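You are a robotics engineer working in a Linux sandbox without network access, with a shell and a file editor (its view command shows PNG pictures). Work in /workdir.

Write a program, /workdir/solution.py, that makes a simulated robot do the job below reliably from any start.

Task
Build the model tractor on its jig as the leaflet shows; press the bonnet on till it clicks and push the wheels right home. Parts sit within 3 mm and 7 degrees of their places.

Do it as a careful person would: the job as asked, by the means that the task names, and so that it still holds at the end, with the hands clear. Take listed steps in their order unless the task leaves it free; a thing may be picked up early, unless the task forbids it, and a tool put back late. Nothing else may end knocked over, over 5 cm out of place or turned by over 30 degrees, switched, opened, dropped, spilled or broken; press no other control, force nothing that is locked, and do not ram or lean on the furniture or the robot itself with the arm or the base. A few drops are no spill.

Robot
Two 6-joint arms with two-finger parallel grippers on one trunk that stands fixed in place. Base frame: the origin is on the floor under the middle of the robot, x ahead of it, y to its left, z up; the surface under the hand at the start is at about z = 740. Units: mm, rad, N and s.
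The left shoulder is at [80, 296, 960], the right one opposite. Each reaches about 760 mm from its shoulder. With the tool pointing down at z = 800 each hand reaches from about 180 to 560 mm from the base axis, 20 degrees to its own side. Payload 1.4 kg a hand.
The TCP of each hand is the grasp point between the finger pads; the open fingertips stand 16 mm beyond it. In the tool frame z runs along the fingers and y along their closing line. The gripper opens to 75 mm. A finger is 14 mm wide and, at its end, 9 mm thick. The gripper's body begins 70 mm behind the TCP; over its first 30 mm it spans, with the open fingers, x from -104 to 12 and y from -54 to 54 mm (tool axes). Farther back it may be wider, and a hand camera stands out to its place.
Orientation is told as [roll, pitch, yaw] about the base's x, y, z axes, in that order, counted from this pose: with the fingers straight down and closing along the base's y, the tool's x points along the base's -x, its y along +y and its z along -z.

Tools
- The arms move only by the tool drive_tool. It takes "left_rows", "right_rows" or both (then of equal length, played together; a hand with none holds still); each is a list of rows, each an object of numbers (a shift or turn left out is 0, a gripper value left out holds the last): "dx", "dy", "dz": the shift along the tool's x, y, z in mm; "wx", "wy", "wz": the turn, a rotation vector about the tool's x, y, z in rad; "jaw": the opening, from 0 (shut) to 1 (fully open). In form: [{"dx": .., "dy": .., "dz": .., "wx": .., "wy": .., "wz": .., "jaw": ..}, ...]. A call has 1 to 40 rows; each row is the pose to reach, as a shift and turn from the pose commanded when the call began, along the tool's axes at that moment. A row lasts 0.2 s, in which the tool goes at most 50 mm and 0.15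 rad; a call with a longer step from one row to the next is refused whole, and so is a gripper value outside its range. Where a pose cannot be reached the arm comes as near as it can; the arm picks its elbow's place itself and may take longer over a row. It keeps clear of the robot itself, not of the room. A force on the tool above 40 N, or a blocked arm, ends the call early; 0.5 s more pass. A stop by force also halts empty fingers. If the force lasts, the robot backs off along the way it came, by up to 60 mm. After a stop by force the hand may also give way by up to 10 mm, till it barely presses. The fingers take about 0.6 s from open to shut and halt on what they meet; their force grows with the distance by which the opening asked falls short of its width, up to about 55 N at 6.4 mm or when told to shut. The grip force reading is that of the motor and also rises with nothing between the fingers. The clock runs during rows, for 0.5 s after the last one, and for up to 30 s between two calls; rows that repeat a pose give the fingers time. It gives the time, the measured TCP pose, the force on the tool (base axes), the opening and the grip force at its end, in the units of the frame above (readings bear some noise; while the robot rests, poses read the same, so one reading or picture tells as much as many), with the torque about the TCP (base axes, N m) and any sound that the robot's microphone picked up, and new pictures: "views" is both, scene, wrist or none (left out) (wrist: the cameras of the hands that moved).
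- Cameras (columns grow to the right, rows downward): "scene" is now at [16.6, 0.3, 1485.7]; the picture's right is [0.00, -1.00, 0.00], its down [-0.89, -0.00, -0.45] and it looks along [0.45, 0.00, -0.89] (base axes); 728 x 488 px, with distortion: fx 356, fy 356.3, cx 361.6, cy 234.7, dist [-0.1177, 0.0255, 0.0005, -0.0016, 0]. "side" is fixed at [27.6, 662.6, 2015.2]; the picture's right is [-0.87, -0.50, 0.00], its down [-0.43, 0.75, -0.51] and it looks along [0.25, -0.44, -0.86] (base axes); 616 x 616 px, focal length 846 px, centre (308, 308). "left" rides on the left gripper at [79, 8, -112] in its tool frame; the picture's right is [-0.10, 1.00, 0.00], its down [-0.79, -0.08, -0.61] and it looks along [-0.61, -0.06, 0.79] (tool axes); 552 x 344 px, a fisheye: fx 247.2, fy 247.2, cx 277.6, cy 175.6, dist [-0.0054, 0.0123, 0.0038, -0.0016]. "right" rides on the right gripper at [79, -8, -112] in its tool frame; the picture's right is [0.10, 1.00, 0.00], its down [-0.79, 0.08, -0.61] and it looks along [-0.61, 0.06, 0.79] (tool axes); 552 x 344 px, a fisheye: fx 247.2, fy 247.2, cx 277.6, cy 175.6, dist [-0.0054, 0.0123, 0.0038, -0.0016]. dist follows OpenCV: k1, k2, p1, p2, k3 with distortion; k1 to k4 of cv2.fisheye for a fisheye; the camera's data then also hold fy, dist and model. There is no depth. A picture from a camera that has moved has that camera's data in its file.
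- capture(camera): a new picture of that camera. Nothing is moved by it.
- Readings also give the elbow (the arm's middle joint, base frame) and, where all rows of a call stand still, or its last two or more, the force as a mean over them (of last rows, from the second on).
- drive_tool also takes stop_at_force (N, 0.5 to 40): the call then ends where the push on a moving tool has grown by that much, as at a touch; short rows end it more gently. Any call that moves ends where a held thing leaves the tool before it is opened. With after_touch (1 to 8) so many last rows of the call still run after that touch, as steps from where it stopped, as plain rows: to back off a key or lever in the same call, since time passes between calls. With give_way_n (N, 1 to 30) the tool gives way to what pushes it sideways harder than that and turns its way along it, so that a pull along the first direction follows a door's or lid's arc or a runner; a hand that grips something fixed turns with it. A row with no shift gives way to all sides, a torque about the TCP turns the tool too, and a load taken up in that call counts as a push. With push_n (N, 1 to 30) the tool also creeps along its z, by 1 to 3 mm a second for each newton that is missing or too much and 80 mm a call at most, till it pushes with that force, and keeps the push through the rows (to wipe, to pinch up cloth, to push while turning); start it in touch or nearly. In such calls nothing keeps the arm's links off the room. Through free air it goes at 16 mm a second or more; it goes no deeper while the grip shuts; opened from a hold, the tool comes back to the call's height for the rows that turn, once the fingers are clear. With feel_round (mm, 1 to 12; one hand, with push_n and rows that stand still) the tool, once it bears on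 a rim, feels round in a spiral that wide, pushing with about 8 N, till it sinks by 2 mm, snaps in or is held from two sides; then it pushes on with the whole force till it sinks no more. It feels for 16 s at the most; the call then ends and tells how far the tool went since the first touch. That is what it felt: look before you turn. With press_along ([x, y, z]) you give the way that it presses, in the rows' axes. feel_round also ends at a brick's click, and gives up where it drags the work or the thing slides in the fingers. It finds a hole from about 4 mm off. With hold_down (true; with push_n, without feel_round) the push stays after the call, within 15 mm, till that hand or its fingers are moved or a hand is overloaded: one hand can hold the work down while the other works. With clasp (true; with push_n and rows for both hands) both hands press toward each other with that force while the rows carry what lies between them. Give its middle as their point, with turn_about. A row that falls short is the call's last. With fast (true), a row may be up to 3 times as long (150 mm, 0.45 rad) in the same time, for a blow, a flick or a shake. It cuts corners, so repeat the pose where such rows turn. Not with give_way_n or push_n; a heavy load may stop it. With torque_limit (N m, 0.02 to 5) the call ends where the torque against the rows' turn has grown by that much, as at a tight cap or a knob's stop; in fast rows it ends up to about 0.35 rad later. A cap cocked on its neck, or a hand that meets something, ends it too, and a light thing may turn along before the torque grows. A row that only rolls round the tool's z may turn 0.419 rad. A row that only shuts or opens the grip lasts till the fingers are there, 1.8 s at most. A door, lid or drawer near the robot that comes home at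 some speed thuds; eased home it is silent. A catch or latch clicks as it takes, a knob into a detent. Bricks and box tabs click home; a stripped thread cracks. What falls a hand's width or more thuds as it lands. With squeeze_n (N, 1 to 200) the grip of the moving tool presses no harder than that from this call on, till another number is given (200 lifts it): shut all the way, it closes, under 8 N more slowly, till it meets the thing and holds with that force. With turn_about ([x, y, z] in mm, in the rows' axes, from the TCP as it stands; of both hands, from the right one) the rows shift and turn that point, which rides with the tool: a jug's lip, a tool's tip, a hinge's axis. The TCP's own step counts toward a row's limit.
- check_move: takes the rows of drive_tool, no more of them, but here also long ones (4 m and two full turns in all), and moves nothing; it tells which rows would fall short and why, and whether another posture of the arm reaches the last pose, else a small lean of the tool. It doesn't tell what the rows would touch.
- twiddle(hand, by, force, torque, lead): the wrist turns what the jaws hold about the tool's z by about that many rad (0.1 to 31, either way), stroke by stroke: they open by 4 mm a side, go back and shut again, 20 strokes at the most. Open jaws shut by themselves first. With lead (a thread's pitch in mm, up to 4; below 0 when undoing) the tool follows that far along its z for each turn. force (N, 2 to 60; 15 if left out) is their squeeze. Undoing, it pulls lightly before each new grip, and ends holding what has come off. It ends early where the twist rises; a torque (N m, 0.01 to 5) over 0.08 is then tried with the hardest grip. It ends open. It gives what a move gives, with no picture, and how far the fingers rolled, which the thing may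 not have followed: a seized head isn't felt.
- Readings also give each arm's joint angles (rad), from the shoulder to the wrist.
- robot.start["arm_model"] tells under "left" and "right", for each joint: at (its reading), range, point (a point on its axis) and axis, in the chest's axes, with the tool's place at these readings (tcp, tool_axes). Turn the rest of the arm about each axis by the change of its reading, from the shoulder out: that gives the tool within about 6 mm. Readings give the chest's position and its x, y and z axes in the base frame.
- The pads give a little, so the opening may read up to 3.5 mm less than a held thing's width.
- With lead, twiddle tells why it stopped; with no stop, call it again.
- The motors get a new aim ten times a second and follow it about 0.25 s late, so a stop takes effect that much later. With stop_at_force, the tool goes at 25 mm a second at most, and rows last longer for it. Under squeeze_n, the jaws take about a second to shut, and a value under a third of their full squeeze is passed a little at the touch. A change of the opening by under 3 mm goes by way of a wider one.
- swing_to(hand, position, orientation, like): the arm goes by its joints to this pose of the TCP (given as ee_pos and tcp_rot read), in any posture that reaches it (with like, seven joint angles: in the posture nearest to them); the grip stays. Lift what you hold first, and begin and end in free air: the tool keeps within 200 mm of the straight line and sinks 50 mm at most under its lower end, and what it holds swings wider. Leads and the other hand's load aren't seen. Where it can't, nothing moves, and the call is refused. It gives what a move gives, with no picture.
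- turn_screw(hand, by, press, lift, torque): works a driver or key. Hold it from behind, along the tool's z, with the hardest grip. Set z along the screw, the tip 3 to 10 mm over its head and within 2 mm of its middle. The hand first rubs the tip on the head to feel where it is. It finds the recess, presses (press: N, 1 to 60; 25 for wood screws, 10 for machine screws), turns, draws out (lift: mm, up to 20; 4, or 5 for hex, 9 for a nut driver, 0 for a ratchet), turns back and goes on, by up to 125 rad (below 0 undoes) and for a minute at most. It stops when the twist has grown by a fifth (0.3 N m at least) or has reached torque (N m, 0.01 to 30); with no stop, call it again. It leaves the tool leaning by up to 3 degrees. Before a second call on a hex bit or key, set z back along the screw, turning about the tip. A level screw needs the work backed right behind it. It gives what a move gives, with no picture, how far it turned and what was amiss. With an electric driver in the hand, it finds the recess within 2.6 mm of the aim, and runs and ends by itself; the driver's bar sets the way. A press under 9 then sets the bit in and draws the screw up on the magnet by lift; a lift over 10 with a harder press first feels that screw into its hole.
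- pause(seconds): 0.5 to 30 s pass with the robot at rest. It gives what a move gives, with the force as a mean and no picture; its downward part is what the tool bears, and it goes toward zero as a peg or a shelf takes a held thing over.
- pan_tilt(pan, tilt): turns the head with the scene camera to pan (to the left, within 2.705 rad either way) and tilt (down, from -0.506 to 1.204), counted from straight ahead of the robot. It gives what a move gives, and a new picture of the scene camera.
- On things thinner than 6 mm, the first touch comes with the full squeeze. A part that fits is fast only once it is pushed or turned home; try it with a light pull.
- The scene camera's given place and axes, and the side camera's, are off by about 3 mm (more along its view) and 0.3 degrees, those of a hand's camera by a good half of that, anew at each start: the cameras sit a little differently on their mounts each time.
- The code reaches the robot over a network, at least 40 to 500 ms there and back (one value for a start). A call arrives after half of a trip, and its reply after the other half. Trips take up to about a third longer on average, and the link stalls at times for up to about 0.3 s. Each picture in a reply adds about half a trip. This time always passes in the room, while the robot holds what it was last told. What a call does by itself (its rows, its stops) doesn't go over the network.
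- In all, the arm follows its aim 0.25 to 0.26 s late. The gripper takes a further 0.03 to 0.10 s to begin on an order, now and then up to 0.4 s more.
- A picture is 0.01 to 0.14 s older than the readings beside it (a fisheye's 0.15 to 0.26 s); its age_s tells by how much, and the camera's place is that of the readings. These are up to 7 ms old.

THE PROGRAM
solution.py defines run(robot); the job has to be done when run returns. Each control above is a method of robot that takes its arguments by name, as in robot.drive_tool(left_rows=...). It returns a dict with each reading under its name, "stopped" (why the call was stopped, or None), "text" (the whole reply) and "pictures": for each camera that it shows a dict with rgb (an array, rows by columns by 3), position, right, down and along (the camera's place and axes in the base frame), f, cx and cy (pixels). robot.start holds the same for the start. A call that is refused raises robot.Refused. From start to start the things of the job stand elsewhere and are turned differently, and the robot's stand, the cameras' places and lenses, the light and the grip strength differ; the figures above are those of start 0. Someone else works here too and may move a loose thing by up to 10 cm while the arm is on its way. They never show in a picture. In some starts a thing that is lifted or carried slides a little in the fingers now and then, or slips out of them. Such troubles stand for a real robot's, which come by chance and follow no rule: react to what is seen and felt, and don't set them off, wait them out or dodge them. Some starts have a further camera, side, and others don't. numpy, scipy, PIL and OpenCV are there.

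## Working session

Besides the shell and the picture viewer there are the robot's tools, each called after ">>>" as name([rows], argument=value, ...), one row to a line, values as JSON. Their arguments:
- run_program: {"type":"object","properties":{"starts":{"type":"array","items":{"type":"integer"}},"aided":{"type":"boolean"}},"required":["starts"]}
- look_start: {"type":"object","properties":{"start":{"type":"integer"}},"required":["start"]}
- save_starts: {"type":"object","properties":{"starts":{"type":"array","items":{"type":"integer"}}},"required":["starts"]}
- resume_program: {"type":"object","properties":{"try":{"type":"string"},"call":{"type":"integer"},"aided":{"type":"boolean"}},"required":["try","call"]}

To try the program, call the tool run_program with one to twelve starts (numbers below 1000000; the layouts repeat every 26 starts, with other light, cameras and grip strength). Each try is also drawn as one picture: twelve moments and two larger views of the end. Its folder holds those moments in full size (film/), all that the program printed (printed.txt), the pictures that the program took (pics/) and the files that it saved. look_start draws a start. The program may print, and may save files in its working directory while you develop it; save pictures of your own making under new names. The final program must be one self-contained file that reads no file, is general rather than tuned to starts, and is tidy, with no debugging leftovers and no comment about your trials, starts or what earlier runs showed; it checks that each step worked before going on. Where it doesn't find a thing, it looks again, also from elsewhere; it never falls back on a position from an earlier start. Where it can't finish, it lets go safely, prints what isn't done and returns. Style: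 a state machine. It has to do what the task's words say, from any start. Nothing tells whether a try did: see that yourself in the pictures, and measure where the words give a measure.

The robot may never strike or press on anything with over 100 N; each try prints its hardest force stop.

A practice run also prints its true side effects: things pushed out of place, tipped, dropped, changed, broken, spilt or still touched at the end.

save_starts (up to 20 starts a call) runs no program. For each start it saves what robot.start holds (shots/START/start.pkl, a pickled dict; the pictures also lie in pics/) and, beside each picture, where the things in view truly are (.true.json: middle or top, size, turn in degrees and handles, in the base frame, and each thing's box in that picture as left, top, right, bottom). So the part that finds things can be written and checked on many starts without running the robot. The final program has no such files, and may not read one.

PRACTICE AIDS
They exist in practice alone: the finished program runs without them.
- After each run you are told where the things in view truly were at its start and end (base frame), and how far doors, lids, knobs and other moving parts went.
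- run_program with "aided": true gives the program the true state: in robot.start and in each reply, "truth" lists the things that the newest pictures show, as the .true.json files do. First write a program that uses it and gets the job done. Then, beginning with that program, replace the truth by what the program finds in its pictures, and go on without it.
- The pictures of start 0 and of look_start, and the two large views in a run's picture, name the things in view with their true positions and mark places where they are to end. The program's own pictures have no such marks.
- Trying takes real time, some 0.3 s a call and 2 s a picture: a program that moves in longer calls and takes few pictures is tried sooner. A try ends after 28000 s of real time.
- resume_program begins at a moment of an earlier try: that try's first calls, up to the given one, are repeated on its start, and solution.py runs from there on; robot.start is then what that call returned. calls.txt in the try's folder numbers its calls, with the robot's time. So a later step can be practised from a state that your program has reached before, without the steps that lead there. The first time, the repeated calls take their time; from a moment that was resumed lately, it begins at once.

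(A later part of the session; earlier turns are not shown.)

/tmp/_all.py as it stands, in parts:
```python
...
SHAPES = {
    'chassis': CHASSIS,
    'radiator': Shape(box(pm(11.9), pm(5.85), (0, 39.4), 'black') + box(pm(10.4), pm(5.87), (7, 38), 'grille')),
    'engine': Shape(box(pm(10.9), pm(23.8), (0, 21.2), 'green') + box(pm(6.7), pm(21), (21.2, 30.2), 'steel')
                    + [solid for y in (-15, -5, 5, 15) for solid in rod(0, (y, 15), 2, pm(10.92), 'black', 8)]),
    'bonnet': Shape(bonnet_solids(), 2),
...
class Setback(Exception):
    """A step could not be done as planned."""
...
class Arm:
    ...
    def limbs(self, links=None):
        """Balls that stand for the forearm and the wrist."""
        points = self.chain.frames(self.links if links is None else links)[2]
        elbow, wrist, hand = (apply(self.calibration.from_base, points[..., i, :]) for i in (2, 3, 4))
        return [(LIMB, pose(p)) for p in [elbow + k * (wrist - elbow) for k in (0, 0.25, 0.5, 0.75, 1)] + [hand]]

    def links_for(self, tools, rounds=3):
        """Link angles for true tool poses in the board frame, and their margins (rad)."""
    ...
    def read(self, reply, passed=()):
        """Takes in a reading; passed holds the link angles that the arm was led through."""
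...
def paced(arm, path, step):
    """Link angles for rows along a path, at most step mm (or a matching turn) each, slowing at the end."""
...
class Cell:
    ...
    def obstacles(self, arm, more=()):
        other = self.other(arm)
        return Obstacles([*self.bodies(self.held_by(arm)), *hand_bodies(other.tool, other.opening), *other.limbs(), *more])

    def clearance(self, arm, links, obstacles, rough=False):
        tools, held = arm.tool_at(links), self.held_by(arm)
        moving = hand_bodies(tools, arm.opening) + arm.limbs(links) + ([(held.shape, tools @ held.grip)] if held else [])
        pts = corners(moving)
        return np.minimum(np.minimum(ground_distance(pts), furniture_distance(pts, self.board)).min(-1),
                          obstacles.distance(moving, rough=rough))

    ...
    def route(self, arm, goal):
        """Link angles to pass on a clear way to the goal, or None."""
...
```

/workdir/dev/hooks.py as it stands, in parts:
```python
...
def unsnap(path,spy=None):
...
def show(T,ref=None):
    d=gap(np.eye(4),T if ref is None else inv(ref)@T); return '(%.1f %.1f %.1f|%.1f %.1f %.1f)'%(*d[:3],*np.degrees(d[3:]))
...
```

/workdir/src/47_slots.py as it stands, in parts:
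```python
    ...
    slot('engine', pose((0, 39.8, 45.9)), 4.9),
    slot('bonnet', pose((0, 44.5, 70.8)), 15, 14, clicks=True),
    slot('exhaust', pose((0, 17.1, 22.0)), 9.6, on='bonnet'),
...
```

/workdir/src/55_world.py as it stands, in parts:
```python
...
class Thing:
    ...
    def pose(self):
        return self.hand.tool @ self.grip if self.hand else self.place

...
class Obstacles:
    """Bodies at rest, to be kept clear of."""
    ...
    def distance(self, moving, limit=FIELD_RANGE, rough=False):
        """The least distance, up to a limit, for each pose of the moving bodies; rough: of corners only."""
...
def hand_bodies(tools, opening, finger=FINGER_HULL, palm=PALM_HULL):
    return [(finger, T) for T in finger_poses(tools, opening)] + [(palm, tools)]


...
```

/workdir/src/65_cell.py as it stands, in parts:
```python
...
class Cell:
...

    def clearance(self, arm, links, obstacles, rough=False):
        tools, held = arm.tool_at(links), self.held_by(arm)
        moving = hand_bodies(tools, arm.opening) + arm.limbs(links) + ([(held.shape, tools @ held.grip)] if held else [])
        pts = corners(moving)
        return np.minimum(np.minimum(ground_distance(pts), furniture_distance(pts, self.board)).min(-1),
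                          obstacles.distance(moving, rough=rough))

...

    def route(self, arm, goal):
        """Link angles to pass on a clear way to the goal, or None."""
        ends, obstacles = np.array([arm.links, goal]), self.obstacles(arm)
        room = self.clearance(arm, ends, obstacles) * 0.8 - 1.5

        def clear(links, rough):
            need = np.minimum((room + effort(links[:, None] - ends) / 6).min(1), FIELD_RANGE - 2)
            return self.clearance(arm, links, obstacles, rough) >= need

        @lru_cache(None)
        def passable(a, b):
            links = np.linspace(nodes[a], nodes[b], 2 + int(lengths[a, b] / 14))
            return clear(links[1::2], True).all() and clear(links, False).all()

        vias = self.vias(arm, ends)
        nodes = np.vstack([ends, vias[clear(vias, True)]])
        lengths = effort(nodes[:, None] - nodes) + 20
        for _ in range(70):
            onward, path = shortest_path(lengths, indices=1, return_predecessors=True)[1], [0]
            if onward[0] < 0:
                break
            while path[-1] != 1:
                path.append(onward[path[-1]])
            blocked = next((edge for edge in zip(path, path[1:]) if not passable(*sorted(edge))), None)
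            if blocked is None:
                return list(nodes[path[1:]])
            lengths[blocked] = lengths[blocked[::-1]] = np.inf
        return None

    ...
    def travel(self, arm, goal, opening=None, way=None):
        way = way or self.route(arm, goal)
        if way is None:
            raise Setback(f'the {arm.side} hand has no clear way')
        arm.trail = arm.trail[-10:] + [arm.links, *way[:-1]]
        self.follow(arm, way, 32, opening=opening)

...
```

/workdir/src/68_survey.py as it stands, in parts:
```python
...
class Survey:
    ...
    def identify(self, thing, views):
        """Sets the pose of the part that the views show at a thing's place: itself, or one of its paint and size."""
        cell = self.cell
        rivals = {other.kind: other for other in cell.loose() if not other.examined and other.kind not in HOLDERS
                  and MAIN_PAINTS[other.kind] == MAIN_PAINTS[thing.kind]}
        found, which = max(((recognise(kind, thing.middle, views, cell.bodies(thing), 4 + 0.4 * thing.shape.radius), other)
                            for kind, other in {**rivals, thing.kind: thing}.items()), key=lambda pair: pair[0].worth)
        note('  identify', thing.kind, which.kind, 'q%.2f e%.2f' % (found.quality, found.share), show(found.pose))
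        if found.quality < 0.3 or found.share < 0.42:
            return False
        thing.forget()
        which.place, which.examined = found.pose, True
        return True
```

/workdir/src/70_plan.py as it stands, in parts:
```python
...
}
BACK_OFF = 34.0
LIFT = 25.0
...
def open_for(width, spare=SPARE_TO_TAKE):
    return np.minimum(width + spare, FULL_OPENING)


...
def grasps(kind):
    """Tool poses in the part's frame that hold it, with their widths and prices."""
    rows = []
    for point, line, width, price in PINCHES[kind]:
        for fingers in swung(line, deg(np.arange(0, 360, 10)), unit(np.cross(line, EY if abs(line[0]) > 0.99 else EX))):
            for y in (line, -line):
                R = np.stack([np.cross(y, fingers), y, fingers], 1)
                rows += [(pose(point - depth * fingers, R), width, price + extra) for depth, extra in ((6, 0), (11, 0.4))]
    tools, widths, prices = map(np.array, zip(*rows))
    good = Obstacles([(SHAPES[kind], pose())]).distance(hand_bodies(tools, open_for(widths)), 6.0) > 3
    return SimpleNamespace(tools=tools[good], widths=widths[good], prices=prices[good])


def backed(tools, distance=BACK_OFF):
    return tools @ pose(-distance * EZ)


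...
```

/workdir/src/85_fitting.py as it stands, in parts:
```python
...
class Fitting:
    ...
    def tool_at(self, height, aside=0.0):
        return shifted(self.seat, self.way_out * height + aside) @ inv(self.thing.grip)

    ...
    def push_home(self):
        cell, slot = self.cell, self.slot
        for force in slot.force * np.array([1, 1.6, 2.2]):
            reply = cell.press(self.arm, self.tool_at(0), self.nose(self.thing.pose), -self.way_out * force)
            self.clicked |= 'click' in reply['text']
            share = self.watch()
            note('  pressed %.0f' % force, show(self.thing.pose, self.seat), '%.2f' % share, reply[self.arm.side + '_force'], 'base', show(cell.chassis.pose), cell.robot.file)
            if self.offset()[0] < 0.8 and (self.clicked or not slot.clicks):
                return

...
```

>>> run_program(starts=[1,2,3], aided=true)

```text
start 1: the program ran to its end; ended at 472 s after 168 calls; force stops 0; side effects: none; picture: runs/021_start1/film.png
truly, at the start (base frame, mm): engine block middle [353.0, 58.0, 765.0], turned 46.0 degrees; radiator middle [503.0, 373.0, 760.0], turned -98.0 degrees; exhaust stack middle [525.0, 160.0, 776.0], turned -90.0 degrees; steering wheel middle [545.0, 309.0, 756.0], turned -3.0 degrees; tractor seat middle [392.0, 210.0, 769.0], turned -74.0 degrees; mudguard middle [415.0, 128.0, 759.0], turned -13.0 degrees; big rear wheel middle [390.0, -190.0, 791.0], turned -90.0 degrees; small front wheel middle [605.0, -135.0, 774.0], turned -90.0 degrees; mudguard middle [553.0, -178.0, 759.0], turned 138.0 degrees; big rear wheel middle [490.0, -250.0, 791.0], turned -90.0 degrees; small front wheel middle [605.0, -230.0, 774.0], turned -90.0 degrees; bonnet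 middle [508.0, 221.0, 766.0], turned 12.0 degrees; tractor chassis middle [470.0, 0.0, 816.0], turned -90.0 degrees; tractor kit board middle [505.0, 0.0, 769.0], turned -90.0 degrees
truly, at the end (base frame, mm): engine block middle [470.0, 40.0, 811.0], turned -90.0 degrees; radiator middle [469.0, 81.0, 816.0], turned 91.0 degrees; exhaust stack middle [469.0, 62.0, 870.0], turned -91.0 degrees; steering wheel middle [545.0, 309.0, 756.0], turned -3.0 degrees; tractor seat middle [392.0, 210.0, 769.0], turned -74.0 degrees; mudguard middle [415.0, 128.0, 759.0], turned -13.0 degrees; big rear wheel middle [390.0, -190.0, 792.0], turned -90.0 degrees; small front wheel middle [605.0, -135.0, 774.0], turned -90.0 degrees; mudguard middle [553.0, -178.0, 759.0], turned 138.0 degrees; big rear wheel middle [490.0, -250.0, 792.0], turned -90.0 degrees; small front wheel middle [605.0, -230.0, 774.0], turned -90.0 degrees; bonnet middle [470.0, 45.0, 838.0], turned -89.0 degrees
engine
  sits (-0.6 0.1 1.1|-0.6 1.5 -0.3) 0.63 pics/119_right.png
[96] choose bonnet
[99] examine bonnet
  identify bonnet bonnet q0.90 e0.72 (38.3 220.5 -0.2|-0.1 0.2 101.4)
  identify seat seat q0.87 e0.72 (-78.3 209.9 0.1|-1.1 0.4 16.3)
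  identify exhaust exhaust q0.45 e0.71 (55.1 159.7 -0.1|-0.1 -0.1 1.9)
  plan 0.2 take/left insert/left
[103] take bonnet
  refit (0.1 0.2 0.0|0.3 0.0 -0.4) 0.68 193 pics/130_left.png
  reach [ 1.7  0.1 -1.5] [-0.1 -0.2  0.1]
  reach [-0.1  0.2 -1.4] [0.1 0.1 0. ]
  width 35.8 of 36.2 (-0.5 1.2 -0.9|-0.0 -0.1 -0.0)
  grip (0.0 -0.5 -0.4|0.2 -0.0 0.2) [65.3 64.9 67.5] 178 pics/135_left.png
  plan 0.0 insert/left
[110] insert bonnet
  grip (-0.1 0.3 0.4|-0.1 0.1 -0.2) [69.3 69.3 68.8] 326 pics/141_right.png
[115] enter bonnet
  hover (1.1 -2.3 20.9|-0.5 -0.1 -0.1) 0.68 bias [ 1.1 -2.1  0.9] [-0.4 -0.1 -0.1] base (0.2 -0.0 0.0|0.0 0.0 -0.2) 2
  peck [ 0.  0. -0.] -0.4 [-1.2 -0.9  0. ] (-1.2 -0.9 14.6|-0.1 -0.5 0.2) 0.68 pics/148_right.png
  peck [ 0.  0. -0.] -4.2 [0.2 1.4 0. ] (0.2 1.4 10.8|-0.0 0.3 0.4) 0.66 pics/151_right.png
[124] push_home bonnet
   >> 125 heard: snap
  pressed 14 (0.1 0.4 1.1|0.3 0.0 -0.0) 0.66 [3.2, -0.4, 17.8] base (-0.1 -0.4 0.0|0.0 0.0 0.1) pics/154_right.png
  pressed 22 (0.0 0.7 1.1|-0.7 0.1 0.0) 0.67 [1.8, -0.4, 19.9] base (0.2 -0.1 0.3|-0.2 0.1 0.4) pics/157_right.png
  pressed 31 (-4.2 -0.1 -7.5|0.4 1.8 -0.0) 0.50 [2.2, 0.0, 29.3] base (0.1 0.0 0.0|-0.0 0.0 0.5) pics/161_right.png
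[133] release bonnet
[136] check bonnet
  sits (0.1 0.5 1.3|0.2 0.1 -0.1) 0.73 pics/166_right.png
[138] choose exhaust
  plan 0.0 take/left insert/left
[142] take exhaust
  refit (0.1 -0.2 0.3|0.3 -0.1 -0.0) 0.74 72 pics/173_left.png
  reach [0.5 0.6 1. ] [ 0.1 -0.3 -0.1]
  width 9.8 of 11.6 (0.1 0.6 1.4|-0.2 -0.0 -0.2)
  grip (-0.1 0.2 -0.4|0.7 -0.0 -0.0) [64.1 63.3 53.8] 71 pics/177_left.png
  plan 0.0 insert/left
[148] insert exhaust
  grip (0.1 1.1 0.0|-0.7 0.0 -0.0) [54.8 53.8 34. ] 117 pics/182_right.png
[152] enter exhaust
  hover (0.3 -1.3 15.4|-0.2 0.3 0.0) 0.56 bias [ 0.4 -1.3  0.8] [-0.3  0.2 -0. ] base (0.1 -0.1 0.0|0.0 -0.0 0.4) 2
  peck [ 0.  0. -0.] -4.6 [0.4 0.3 0. ] (0.4 0.3 5.0|-0.1 0.3 -0.2) 0.58 pics/188_right.png
[158] push_home exhaust
  pressed 5 (-0.2 0.5 0.4|0.3 0.4 0.2) 0.66 [4.1, -0.2, 7.0] base (0.1 -0.1 0.0|0.0 -0.0 0.4) pics/191_right.png
[161] release exhaust
[164] check exhaust
  sits (0.1 0.5 0.4|0.4 -0.8 0.6) 0.59 pics/197_right.png
[166] choose 
[166] finish 
the tractor is built

start 2: the program ran to its end; ended at 235 s after 81 calls; force stops 0; side effects: none; picture: runs/021_start2/film.png
truly, at the start (base frame, mm): engine block middle [414.0, 368.0, 755.0], turned 98.0 degrees; radiator middle [262.0, 236.0, 760.0], turned -45.0 degrees; exhaust stack middle [475.0, 160.0, 776.0], turned -90.0 degrees; steering wheel middle [435.0, 293.0, 756.0], turned 88.0 degrees; tractor seat middle [604.0, 73.0, 769.0], turned 125.0 degrees; mudguard middle [466.0, 116.0, 759.0], turned 3.0 degrees; big rear wheel middle [340.0, -190.0, 791.0], turned -90.0 degrees; small front wheel middle [555.0, -135.0, 774.0], turned -90.0 degrees; mudguard middle [484.0, -221.0, 759.0], turned -98.0 degrees; big rear wheel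 middle [440.0, -250.0, 791.0], turned -90.0 degrees; small front wheel middle [555.0, -230.0, 774.0], turned -90.0 degrees; bonnet middle [405.0, 206.0, 766.0], turned -90.0 degrees; tractor chassis middle [420.0, 0.0, 816.0], turned -90.0 degrees; tractor kit board middle [455.0, 0.0, 769.0], turned -90.0 degrees
truly, at the end (base frame, mm): engine block middle [414.0, 368.0, 755.0], turned 98.0 degrees; radiator middle [262.0, 236.0, 760.0], turned -45.0 degrees; exhaust stack middle [475.0, 160.0, 776.0], turned -90.0 degrees; steering wheel middle [435.0, 293.0, 756.0], turned 88.0 degrees; tractor seat middle [419.0, -56.0, 833.0], turned -90.0 degrees; mudguard middle [466.0, 116.0, 759.0], turned 3.0 degrees; big rear wheel middle [340.0, -190.0, 791.0], turned -90.0 degrees; small front wheel middle [555.0, -135.0, 774.0], turned -90.0 degrees; mudguard middle [484.0, -221.0, 759.0], turned -98.0 degrees; big rear wheel middle [440.0, -250.0, 791.0], turned -90.0 degrees; small front wheel middle [555.0, -230.0, 774.0], turned -90.0 degrees; bonnet middle [405.0, 206.0, 766.0], turned -90.0 degrees; tractor chassis middle [420.0, 1.0, 816.0], turned -90.0 degrees; tractor kit board middle [455.0, 0.0, 769.0], turned -90.0 degrees; tractor leaflet middle [745.0, 0.0, 873.0], turned -90.0 degrees
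[0] set_up seat
holder rear wheel 0.59
holder rear wheel 0.67
holder front wheel 0.42
holder front wheel 0.41
holder exhaust 0.27
mount (-1.4 0.9 1.2|-0.1 -0.0 0.0) 0.74
mount (0.4 -0.6 3.5|0.2 -0.1 -0.2) 0.60
chassis (0.3 0.1 0.1|0.0 -0.0 -0.1) 0.74
    (set_up: cpu 20 real 126)
[24] choose seat
[25] examine seat
  identify seat seat q0.94 e0.77 (185.1 71.4 0.3|0.2 -0.4 -145.8)
  plan 4.0 take/left put_down/left insert/left
[30] take seat
  refit (0.4 -0.4 0.2|-0.2 -0.1 -0.2) 0.60 106 pics/043_left.png
  reach [-0.9 -0.6 -3.7] [ 0.1  0.2 -0. ]
  reach [ 0.2  0.4 -1.1] [ 0.1 -0.2 -0.2]
  width 27.3 of 27.1 (-1.3 -0.4 0.5|-0.2 0.1 -0.1)
  grip (-0.1 -0.3 -0.6|1.7 -0.1 -0.0) [58.9 58.5 57.9] 109 pics/049_left.png
  plan 4.0 put_down/left insert/left
[37] put_down seat
  grip (-0.0 -0.5 0.2|-0.5 -0.0 -0.1) [60.9 60.9 60. ] 109 pics/052_left.png
  down (-2.8 0.8 1.5|-0.0 0.1 0.7)
[43] examine seat
  identify seat seat q0.92 e0.74 (95.4 241.4 0.1|0.4 -0.5 -179.2)
  identify bonnet bonnet q0.86 e0.72 (-15.3 205.6 -0.3|0.2 0.2 -0.3)
  identify exhaust exhaust q0.19 e0.67 (55.2 159.8 -0.0|-0.2 -0.1 0.6)
  plan 0.0 take/left insert/left
[47] take seat
  refit (0.2 -0.2 0.5|-1.1 -0.3 -0.5) 0.75 130 pics/066_left.png
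  reach [-2.5  0.8 -1.4] [0.2 0.5 0.3]
  reach [0.1 0.3 0.4] [-0.3  0.1 -0. ]
  width 27.0 of 27.1 (0.4 0.4 0.5|-0.0 -0.3 0.1)
  grip (-0.0 -0.9 -0.1|-2.9 0.1 0.0) [48.6 48.3 49.1] 133 pics/072_left.png
  plan 0.0 insert/left
[55] insert seat
  grip (0.1 0.3 0.4|-0.5 -0.0 0.0) [58.3 58.3 58.3] 176 pics/078_right.png
[60] enter seat
  hover (-1.9 0.8 13.1|0.4 -0.0 0.1) 0.52 bias [-1.8  0.8 -0.8] [ 0.4 -0.   0.2] base (0.0 0.1 0.0|-0.0 -0.0 0.0) 2
  peck [-0.  0.  0.] -2.7 [ 0.3 -0.7  0. ] (0.3 -0.7 6.3|0.3 -0.0 0.0) 0.53 pics/085_right.png
[66] push_home seat
  pressed 5 (-0.3 -0.6 0.8|-0.3 -0.1 -0.0) 0.50 [2.2, -2.1, 3.6] base (-0.1 0.5 0.0|-0.0 0.0 -0.2) pics/088_right.png
[69] release seat
[72] check seat
  sits (-0.1 0.4 0.4|-1.3 -0.6 -0.3) 0.72 pics/094_right.png
[74] choose steering wheel
[77] examine steering wheel
  identify steering wheel radiator q0.81 e0.78 (-158.1 236.1 -9.9|-0.3 -0.1 45.6)
examine: the steering wheel is not where it seemed to be
[81] recover steering wheel
[81] give_up steering wheel
not done: steering wheel; mudguard, right; mudguard, left

start 3: the program ran to its end; ended at 103 s after 29 calls; force stops 0; side effects: none; picture: runs/021_start3/film.png
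truly, at the start (base frame, mm): engine block middle [444.0, 208.0, 765.0], turned -52.0 degrees; radiator middle [499.0, 31.0, 770.0], turned -165.0 degrees; exhaust stack middle [425.0, 110.0, 776.0], turned -90.0 degrees; steering wheel middle [330.0, 334.0, 746.0], turned 123.0 degrees; tractor seat middle [288.0, 248.0, 769.0], turned 74.0 degrees; mudguard middle [569.0, 159.0, 758.0], turned 90.0 degrees; big rear wheel middle [290.0, -240.0, 791.0], turned -90.0 degrees; small front wheel middle [505.0, -185.0, 774.0], turned -90.0 degrees; mudguard middle [541.0, -367.0, 757.0], turned 3.0 degrees; big rear wheel middle [390.0, -300.0, 791.0], turned -90.0 degrees; small front wheel middle [505.0, -280.0, 774.0], turned -90.0 degrees; bonnet middle [360.0, 174.0, 766.0], turned -109.0 degrees
truly, at the end (base frame, mm): engine block middle [444.0, 208.0, 765.0], turned -52.0 degrees; radiator middle [499.0, 31.0, 770.0], turned -165.0 degrees; exhaust stack middle [425.0, 110.0, 776.0], turned -90.0 degrees; steering wheel middle [330.0, 334.0, 746.0], turned 123.0 degrees; tractor seat middle [288.0, 248.0, 769.0], turned 74.0 degrees; mudguard middle [569.0, 159.0, 758.0], turned 90.0 degrees; big rear wheel middle [329.0, -230.0, 768.0], turned -145.0 degrees; small front wheel middle [505.0, -185.0, 774.0], turned -90.0 degrees; mudguard middle [541.0, -367.0, 757.0], turned 3.0 degrees; big rear wheel middle [390.0, -300.0, 791.0], turned -89.0 degrees; small front wheel middle [505.0, -280.0, 774.0], turned -90.0 degrees; bonnet middle [360.0, 174.0, 766.0], turned -109.0 degrees; tractor chassis middle [370.0, -50.0, 816.0], turned -90.0 degrees; tractor kit board middle [405.0, -50.0, 769.0], turned -90.0 degrees; tractor leaflet middle [695.0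, -50.0, 873.0], turned -90.0 degrees
[0] set_up rear wheel, right
holder rear wheel 0.64
holder rear wheel 0.63
holder front wheel 0.37
holder front wheel 0.42
holder exhaust 0.34
mount (-1.0 0.7 -0.8|-0.0 -0.0 -0.0) 0.65
mount (1.5 -2.2 1.3|-0.0 -0.1 -0.0) 0.65
chassis (0.2 0.1 -0.1|-0.1 -0.0 -0.1) 0.69
    (set_up: cpu 20 real 114)
[22] choose rear wheel, right
  plan 0.0 take/right insert/right
  plan 0.0 take/right insert/right
[23] examine rear wheel, right
  identify rear wheel rear wheel q0.81 e0.65 (-80.1 -190.2 41.3|90.1 0.1 -0.2)
  plan 0.0 take/right insert/right
[27] take rear wheel, right
  refit (0.5 -0.4 -0.3|-0.0 -0.6 -1.0) 0.24 95 pics/040_right.png
take: the rear wheel is not where it was
[29] recover rear wheel, right
[29] give_up rear wheel, right
not done: rear wheel, right; front wheel, right; rear wheel, left; front wheel, left
```

View /workdir/runs/021_start3/film.png

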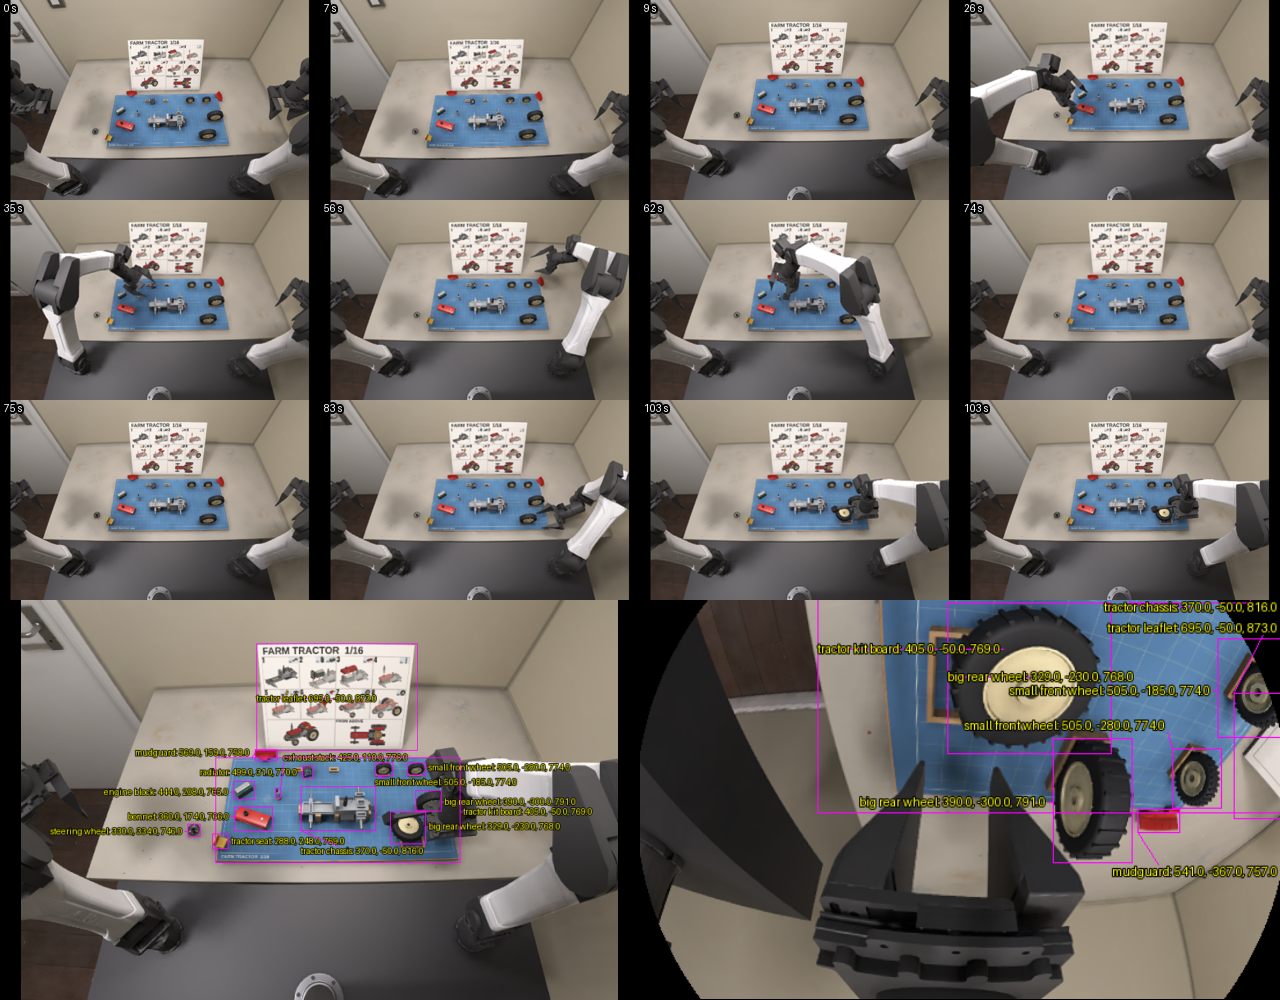

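```bash
cd /workdir; cat mont.py; ls runs/021_start3/pics | grep png | tail -12; tail -12 runs/021_start3/calls.txt | cut -c1-200; head -42 runs/021_start1/printed.txt
```

```text
import sys,cv2,numpy as np
def mont(files,out,cols=2,s=1.5,crop=None,rot=False):
    ims=[]
    for f in files:
        im=cv2.imread(f) if isinstance(f,str) else f
        if crop: im=im[crop[1]:crop[3],crop[0]:crop[2]]
        if rot: im=im[::-1,::-1]
        im=cv2.resize(im,None,fx=s,fy=s,interpolation=cv2.INTER_CUBIC) if s!=1 else im.copy()
        if isinstance(f,str): cv2.putText(im,f.split('/')[-1][:-4],(5,15),0,0.5,(0,255,255),1)
        ims.append(im)
    h=max(i.shape[0] for i in ims); w=max(i.shape[1] for i in ims)
    ims=[cv2.copyMakeBorder(i,0,h-i.shape[0],0,w-i.shape[1],0) for i in ims]
    while len(ims)%cols: ims.append(np.zeros_like(ims[0]))
    cv2.imwrite(out,np.vstack([np.hstack(ims[i:i+cols]) for i in range(0,len(ims),cols)]))
if __name__=='__main__':
    import glob
    d=sys.argv[1]; cols=int(sys.argv[2]); s=float(sys.argv[3])
    crop=None; a=sys.argv[4:]
    if ',' in a[0]: crop=[int(x) for x in a[0].split(',')]; a=a[1:]
    mont([sorted(glob.glob(f'{d}/pics/{x.zfill(3)}*.png'))[0] for x in a],'v/a.png',cols,s,crop)
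008_left.png
010_left.png
013_left.png
015_left.png
019_right.png
022_right.png
025_right.png
028_right.png
031_scene.png
034_right.png
037_right.png
040_right.png
18 61.4 s drive_tool
19 61.6 s capture
20 66.7 s drive_tool
21 66.9 s capture
22 73.5 s drive_tool
23 74.5 s capture
24 82.4 s drive_tool
25 82.6 s capture
26 91.0 s drive_tool
27 91.2 s capture
28 102.8 s drive_tool
29 103.0 s capture
[0] set_up radiator
holder rear wheel 0.53
holder rear wheel 0.67
holder front wheel 0.42
holder front wheel 0.34
holder exhaust 0.31
mount (0.5 -1.1 0.7|0.0 -0.0 -0.0) 0.67
mount (1.6 0.4 0.8|0.0 -0.1 -0.0) 0.64
chassis (0.2 0.1 0.1|0.1 -0.0 0.0) 0.76
    (set_up: cpu 17 real 126)
[24] choose radiator
[25] examine radiator
  identify radiator radiator q0.95 e0.74 (33.9 373.4 -9.6|-0.8 -0.0 -7.7)
  identify steering wheel steering wheel q0.74 e0.63 (75.5 308.8 0.0|0.4 -0.3 87.2)
  plan 0.0 take/left insert/left
[29] take radiator
  refit (-0.1 -1.0 -0.2|-0.4 -0.0 0.1) 0.68 156 pics/043_left.png
  reach [-1.3 -0.1 -1.7] [0.3 0.3 0.2]
  reach [-1.1  0.7 -0.5] [-0.1 -0.2  0. ]
  width 22.7 of 23.8 (0.2 -1.1 -0.6|-0.2 -0.1 0.2)
  grip (-0.2 -2.4 -1.1|-1.5 0.0 0.0) [71.2 71.  71. ] 136 pics/050_left.png
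  plan 0.0 insert/left
[37] insert radiator
  grip (0.2 2.3 0.7|-0.5 -0.0 0.0) [63.6 54.1 54.2] 205 pics/057_right.png
[42] enter radiator
  hover (0.1 1.4 12.8|0.0 0.1 0.4) 0.62 bias [0.1 1.1 2. ] [0.1 0.2 0.4] base (0.2 -0.1 0.1|0.1 -0.0 -0.0) 2
  peck [ 0.  0. -0.] -0.5 [-0.5 -1.  -0. ] (-0.5 -1.1 5.3|0.2 0.2 0.4) 0.63 pics/064_right.png
  peck [ 0.  0. -0.] -4.0 [-0.  -0.5 -0. ] (-0.0 -0.5 1.8|-0.1 0.0 -0.4) 0.64 pics/067_right.png
[51] push_home radiator
  pressed 5 (-0.4 -0.4 -0.8|0.4 0.3 0.3) 0.64 [3.4, -0.8, 4.0] base (0.4 0.4 0.0|-0.1 -0.0 0.1) pics/070_right.png
[54] release radiator
[57] check radiator
  sits (-0.0 -0.4 0.1|-0.6 -0.2 -0.2) 0.71 pics/076_right.png
[59] choose engine
[62] examine engine
  identify engine engine q0.46 e0.63 (-116.9 57.7 0.2|-0.6 0.5 136.1)
  plan 0.3 take/left insert/left
[66] take engine
  refit (0.3 -0.1 0.2|0.1 0.0 0.0) 0.60 130 pics/087_left.png
  reach [ 1.6  0.9 -0.5] [ 0.  -0.1  0.3]
  width 20.6 of 21.8 (1.9 -0.1 -0.0|0.3 0.3 0.2)
  grip (0.0 -2.0 0.2|0.6 -0.0 -0.0) [53.2 53.6 52. ] 93 pics/092_left.png
```

```bash
cd /workdir; cat dev/lib.py | head -30; cat dev/world.py | head -30; ls runs/021_start3/*.pkl; python3 mont.py runs/021_start3 3 0.9 34 37 40
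```

```text
import glob, json, pickle, os, sys, time
_src = ''.join(open(f).read() + '\n\n' for f in sorted(glob.glob('/workdir/src/*.py')))
open('/tmp/_all.py','w').write(_src)
exec(compile(_src, '/tmp/_all.py', 'exec'))
sys.path.insert(0,'/workdir')
from mont import mont
norm=lambda v:float(np.linalg.norm(v))
np.set_printoptions(precision=2, suppress=True, linewidth=170)
def loadpic(f):
    f=f[:-4] if f.endswith('.png') else f
    d=json.load(open(f+'.json')); d['rgb']=cv2.imread(f+'.png')[:,:,::-1].copy()
    for k in ('position','right','down','along'): d[k]=np.array(d[k])
    return d
def campose(d):
    R=np.stack([d['right'],d['down'],d['along']],1); u,s,vt=np.linalg.svd(R)
    return pose(d['position'],u@vt)
def save(f,rgb): cv2.imwrite(f,np.clip(rgb,0,255).astype(np.uint8)[:,:,::-1] if rgb.ndim==3 else np.clip(rgb,0,255).astype(np.uint8))
def truths(s):
    th={}
    for f in glob.glob(f'/workdir/shots/{s}/pics/*.true.json'):
        for t in json.load(open(f))['things']: th[(t['name'],tuple(t['centre']))]=t
    return list(th.values())
def board_true(s):
    ex=[t for t in truths(s%26) if t['name']=='exhaust stack'][0]['centre']
    return pose((ex[0]-55,ex[1]-160,750))
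def plot(series,w=900,h=220,title=''):
    im=np.full((h,w,3),255,np.uint8); al=np.concatenate([np.asarray(s,float) for s in series]); lo,hi=al.min(),al.max()+1e-9
    cols=[(255,0,0),(0,0,255),(0,150,0),(200,0,200),(0,160,160),(120,120,0)]
    if lo<0<hi: y=int(h-10-(0-lo)/(hi-lo)*(h-20)); cv2.line(im,(0,y),(w,y),(200,200,200))
    for s,c in zip(series,cols):
exec(open('/workdir/dev/lib.py').read())
import inspect
def use(*fs):
    for f in fs: exec(compile(open('/workdir/dev/'+f).read(),f,'exec'),inspect.stack()[1].frame.f_globals)
use('hooks.py')
def fake_cell(s):
    st=pickle.load(open(f'/workdir/shots/{s}/start.pkl','rb')); c=Cell(SimpleNamespace(start=st)); B=board_true(s); c.set_board(B)
    for a in c.arms: a.q=a.home.copy()
    for t in truths(s%26):
        if t['name'] in NAMES and 'chassis' not in t['name']: c.things.append(Thing(*from_truth(t,B)))
    return c
def closeup(v,target,span,bodies=(),others=(),px=440,g=0.7,text=''):
    z=np.asarray(target,float)-v.eye; dist=norm(z); z=unit(z); x=unit(np.cross(z,EZ if z[2]>-0.97 else EX)); R=np.stack([x,np.cross(z,x),z],1); f=px*dist/span; q=(np.arange(px)-px/2+0.5)/f
    uv=v.lens.project(np.stack([*np.meshgrid(q,q),np.ones((px,px))],-1)@R.T@v.cam[:3,:3]).astype(np.float32)
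    im=gam(cv2.remap(v.rgb,uv,None,cv2.INTER_LANCZOS4)[:,:,::-1].copy(),g)
    for k,(sh,T) in enumerate(bodies):
        E=sh.edges; eye=apply(inv(T),v.eye); d=E.p-eye; a,b=(E.n1*unit(d)).sum(1),(E.n2*unit(d)).sum(1)
        i=np.nonzero((a*b<0)|(E.sharp&(np.maximum(a,b)<-0.12)))[0]; i=i[v.sees(apply(T,E.p[i]),[o for o in others if o[0] is not sh])]; i=i[sh.hits(eye,unit(d[i]))[0]>size(d[i])-0.8]
        cc=(apply(T,E.p[i])-v.eye)@R
        for p in cc[:,:2]/cc[:,2:]*f+px/2-0.5: cv2.circle(im,(int(p[0]*8),int(p[1]*8)),7,[(0,255,0),(255,0,255),(0,255,255),(255,128,0)][k%4],-1,cv2.LINE_AA,3)
    cv2.putText(im,text or '%.0f'%dist,(5,15),0,0.45,(0,255,255)); return im
def out(ims,cols=3,f='a'): mont(ims,f'/workdir/v/{f}.png',cols,1)
def surveys(run='020'):
    return {int(f.split('start')[1].split('/')[0]):unsnap(f) for f in sorted(glob.glob(f'/workdir/runs/{run}_start*/snap*survey.pkl'))}
def relocated(run='020'):
    S=surveys(run); f=f'/workdir/dev/cams{run}.pkl'
    if not os.path.exists(f):
        D={}
        for s,c in S.items():
            for a in c.arms:
runs/021_start3/snap_0000_set_up.pkl
runs/021_start3/snap_0022_choose.pkl
runs/021_start3/snap_0023_examine.pkl
runs/021_start3/snap_0027_plan.pkl
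runs/021_start3/snap_0027_take.pkl
runs/021_start3/snap_0029_end.pkl
runs/021_start3/snap_0029_give_up.pkl
runs/021_start3/snap_0029_recover.pkl
```

View /workdir/v/a.png

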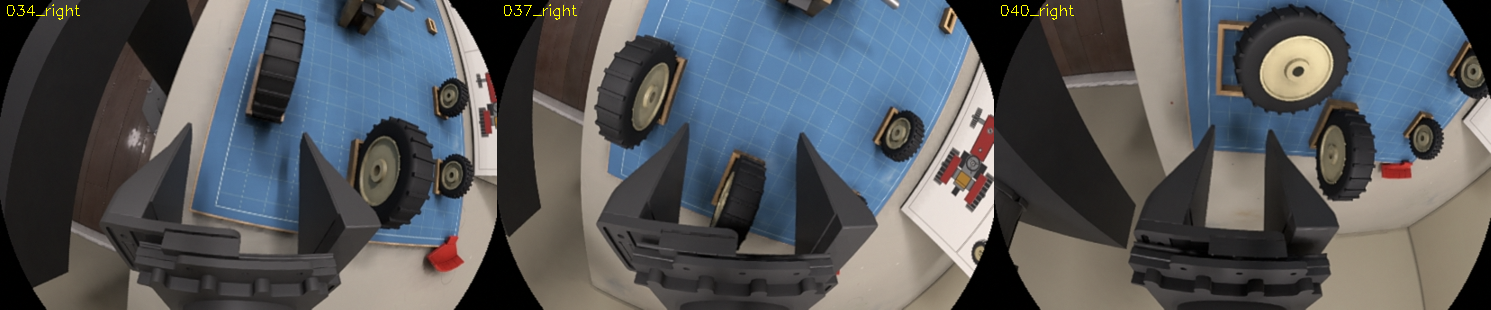

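```bash
cd /workdir; cat > dev/r1.py <<'EOF'
exec(open('/workdir/dev/world.py').read())
class R:
    Refused=Exception; file=None
job,st=unsnap('/workdir/runs/021_start3/snap_0027_take.pkl'); c=job.cell; s=job.step; arm=s.arm; th=job.part
th.place=s.place
tool=th.pose@s.grasp
print('tool',show(tool),'z',tool[:3,2],'now',show(arm.tool))
goal=arm.links_for(backed(tool))[0]
way=c.route(arm,goal); print(len(way))
path=paced(arm,way,32); ob=c.obstacles(arm)
cl=c.clearance(arm,path,ob)
for q,d in zip(path,cl):
    T=arm.tool_at(q); print(np.round(q,2),T[:3,3],'%.1f'%d)
EOF
export OMP_NUM_THREADS=1 OPENBLAS_NUM_THREADS=1; python3 dev/r1.py
```

```text
tool (-80.1 -219.5 38.8|119.4 119.4 -15.9) z [-0.  -0.3 -1. ] now (5.3 -190.1 63.4|-98.5 -134.3 -7.4)
3
[-0.   0.5  1.9  0.9  1.4  1.2] [   4.3 -189.8   69.3] 21.4
[-0.   0.5  1.9  0.9  1.4  1.2] [   2.7 -189.5   77.6] 22.0
[0.  0.4 1.9 0.9 1.5 1.3] [   0.5 -189.4   87.9] 22.0
[0.  0.4 1.9 0.9 1.5 1.3] [  -2.5 -189.7   99.8] 20.0
[0.1 0.3 1.9 1.  1.6 1.4] [  -6.1 -190.5  113. ] 22.0
[0.1 0.3 1.9 1.  1.6 1.5] [ -10.4 -192.   127.1] 22.0
[0.1 0.2 1.9 1.1 1.7 1.5] [ -15.2 -194.2  141.7] 22.0
[0.2 0.1 1.9 1.1 1.8 1.6] [ -20.5 -197.1  156.4] 22.0
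[0.2 0.1 2.  1.1 1.8 1.7] [ -26.  -200.5  170.8] 22.0
[0.2 0.1 2.1 1.1 1.8 1.7] [ -39.9 -200.6  149.8] 22.0
[0.2 0.  2.2 1.  1.8 1.7] [ -54.7 -201.2  129.8] 22.0
[0.2 0.  2.3 0.9 1.8 1.7] [ -69.1 -202.2  112.7] 21.1
[0.2 0.  2.3 0.9 1.8 1.7] [ -80.2 -203.9   97.8] 22.0
[0.2 0.1 2.4 0.8 1.8 1.7] [ -79.7 -207.8   82.5] 22.0
[0.2 0.1 2.4 0.7 1.8 1.7] [ -80.  -210.8   71.6] 22.0
```

```bash
cd /workdir; python3 - <<'EOF'
def sub(p,*pairs):
    s=open(p).read()
    for a,b in pairs:
        assert s.count(a)==1,(p,a,s.count(a)); s=s.replace(a,b)
    open(p,'w').write(s)
open('/workdir/dev/ed.py','w').write('''def sub(p,*pairs):
    import glob
    p=glob.glob('/workdir/src/'+p+'*')[0] if '/' not in p else p
    s=open(p).read()
    for a,b in pairs:
        assert s.count(a)==1,(p,a,s.count(a)); s=s.replace(a,b)
    open(p,'w').write(s)
''')
sub('src/65_cell.py',("""        way = way or self.route(arm, goal)
        if way is None:
            raise Setback(f'the {arm.side} hand has no clear way')
""","""        way = way or self.route(arm, goal, opening)
        if way is None:
            raise Setback(f'the {arm.side} hand has no clear way')
"""),
("    def route(self, arm, goal):\n","    def route(self, arm, goal, opening=None):\n"),
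("room = self.clearance(arm, ends, obstacles) * 0.8 - 1.5","room = self.clearance(arm, ends, obstacles, False, opening) * 0.8 - 1.5"),
("return self.clearance(arm, links, obstacles, rough) >= need","return self.clearance(arm, links, obstacles, rough, opening) >= need"),
("def clearance(self, arm, links, obstacles, rough=False):","def clearance(self, arm, links, obstacles, rough=False, opening=None):"),
("moving = hand_bodies(tools, arm.opening) + arm.limbs(links) + ([(held.shape, tools @ held.grip)] if held else [])",
 "moving = hand_bodies(tools, arm.opening if opening is None else opening) + arm.limbs(links)\n        moving += [(held.shape, tools @ held.grip)] if held else []"))
sub('src/70_plan.py',("BACK_OFF = 34.0","BACK_OFF = 42.0"),
("""    good = Obstacles([(SHAPES[kind], pose())]).distance(hand_bodies(tools, open_for(widths)), 6.0) > 3
""","""    part = Obstacles([(SHAPES[kind], pose())])
    good = (part.distance(hand_bodies(tools, open_for(widths)), 6.0) > 3) & (part.distance(hand_bodies(backed(tools), 0), 6.0) > 3)
"""))
sub('src/47_slots.py',("pose((0, 44.5, 70.8)), 15, 14","pose((0, 44.8, 71.9)), 14, 14"))
sub('src/68_survey.py',("if found.quality < 0.3 or found.share < 0.42:","if found.share < 0.42 or found.quality < (0.3 if found.share < 0.58 else 0.12):"))
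sub('src/85_fitting.py',("self.clicked |= 'click' in reply['text']","self.clicked |= any(sound in reply['text'] for sound in ('click', 'snap'))"))
EOF
cat dev/t25.py; cat dev/t24.py | head -20
```

```text
exec(open('/workdir/dev/world.py').read())
S=relocated(); R={**pickle.load(open('dev/rec_52.pkl','rb')),**pickle.load(open('dev/rec_64.pkl','rb'))}
note=lambda *a:print(*[x.replace('left','L').replace('right','R') for x in a],end=' ')
for s in map(int,sys.argv[1:]):
    c=S[s]; c.set_board(c.B)
    for a in c.arms: a.letdowns=[]
    for i,t in enumerate(c.things): t.place=R.get((s,i),t.place)
    for sl in SLOTS:
        t=[t for t in c.things if t.kind==sl.kind and not t.slot][0]; t0=time.time(); print(s,sl.name,end=' ')
        p=Plan(c,t,sl); print('%.1fs'%(time.time()-t0),'' if p.step else 'NONE'); t.slot=sl; t.place=c.slot_pose(sl)[0]
exec(open('/workdir/dev/world.py').read())
S=relocated()
note=lambda *a:print(a[-1],end=' ')
for s in map(int,sys.argv[1:]):
    c=S[s]; L=loose(c); c.things=[c.chassis]+[Thing(kind) for kind in MAIN_PAINTS for slot in SLOTS if slot.kind==kind]; sv=Survey(c); t0=time.time()
    sv.find_in_holders(c.head_view); sv.find_in(c.head_view); print('\n',s,'%.1fs'%(time.time()-t0),end=' ')
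    for t in c.things[1:]:
        print(t.kind[:4],'NONE' if t.place is None else round(min(norm(versus(t.kind,t.place,tr,c.B)[0]) for u,tr in L if u.kind==t.kind)),end=' ')
    print()
```

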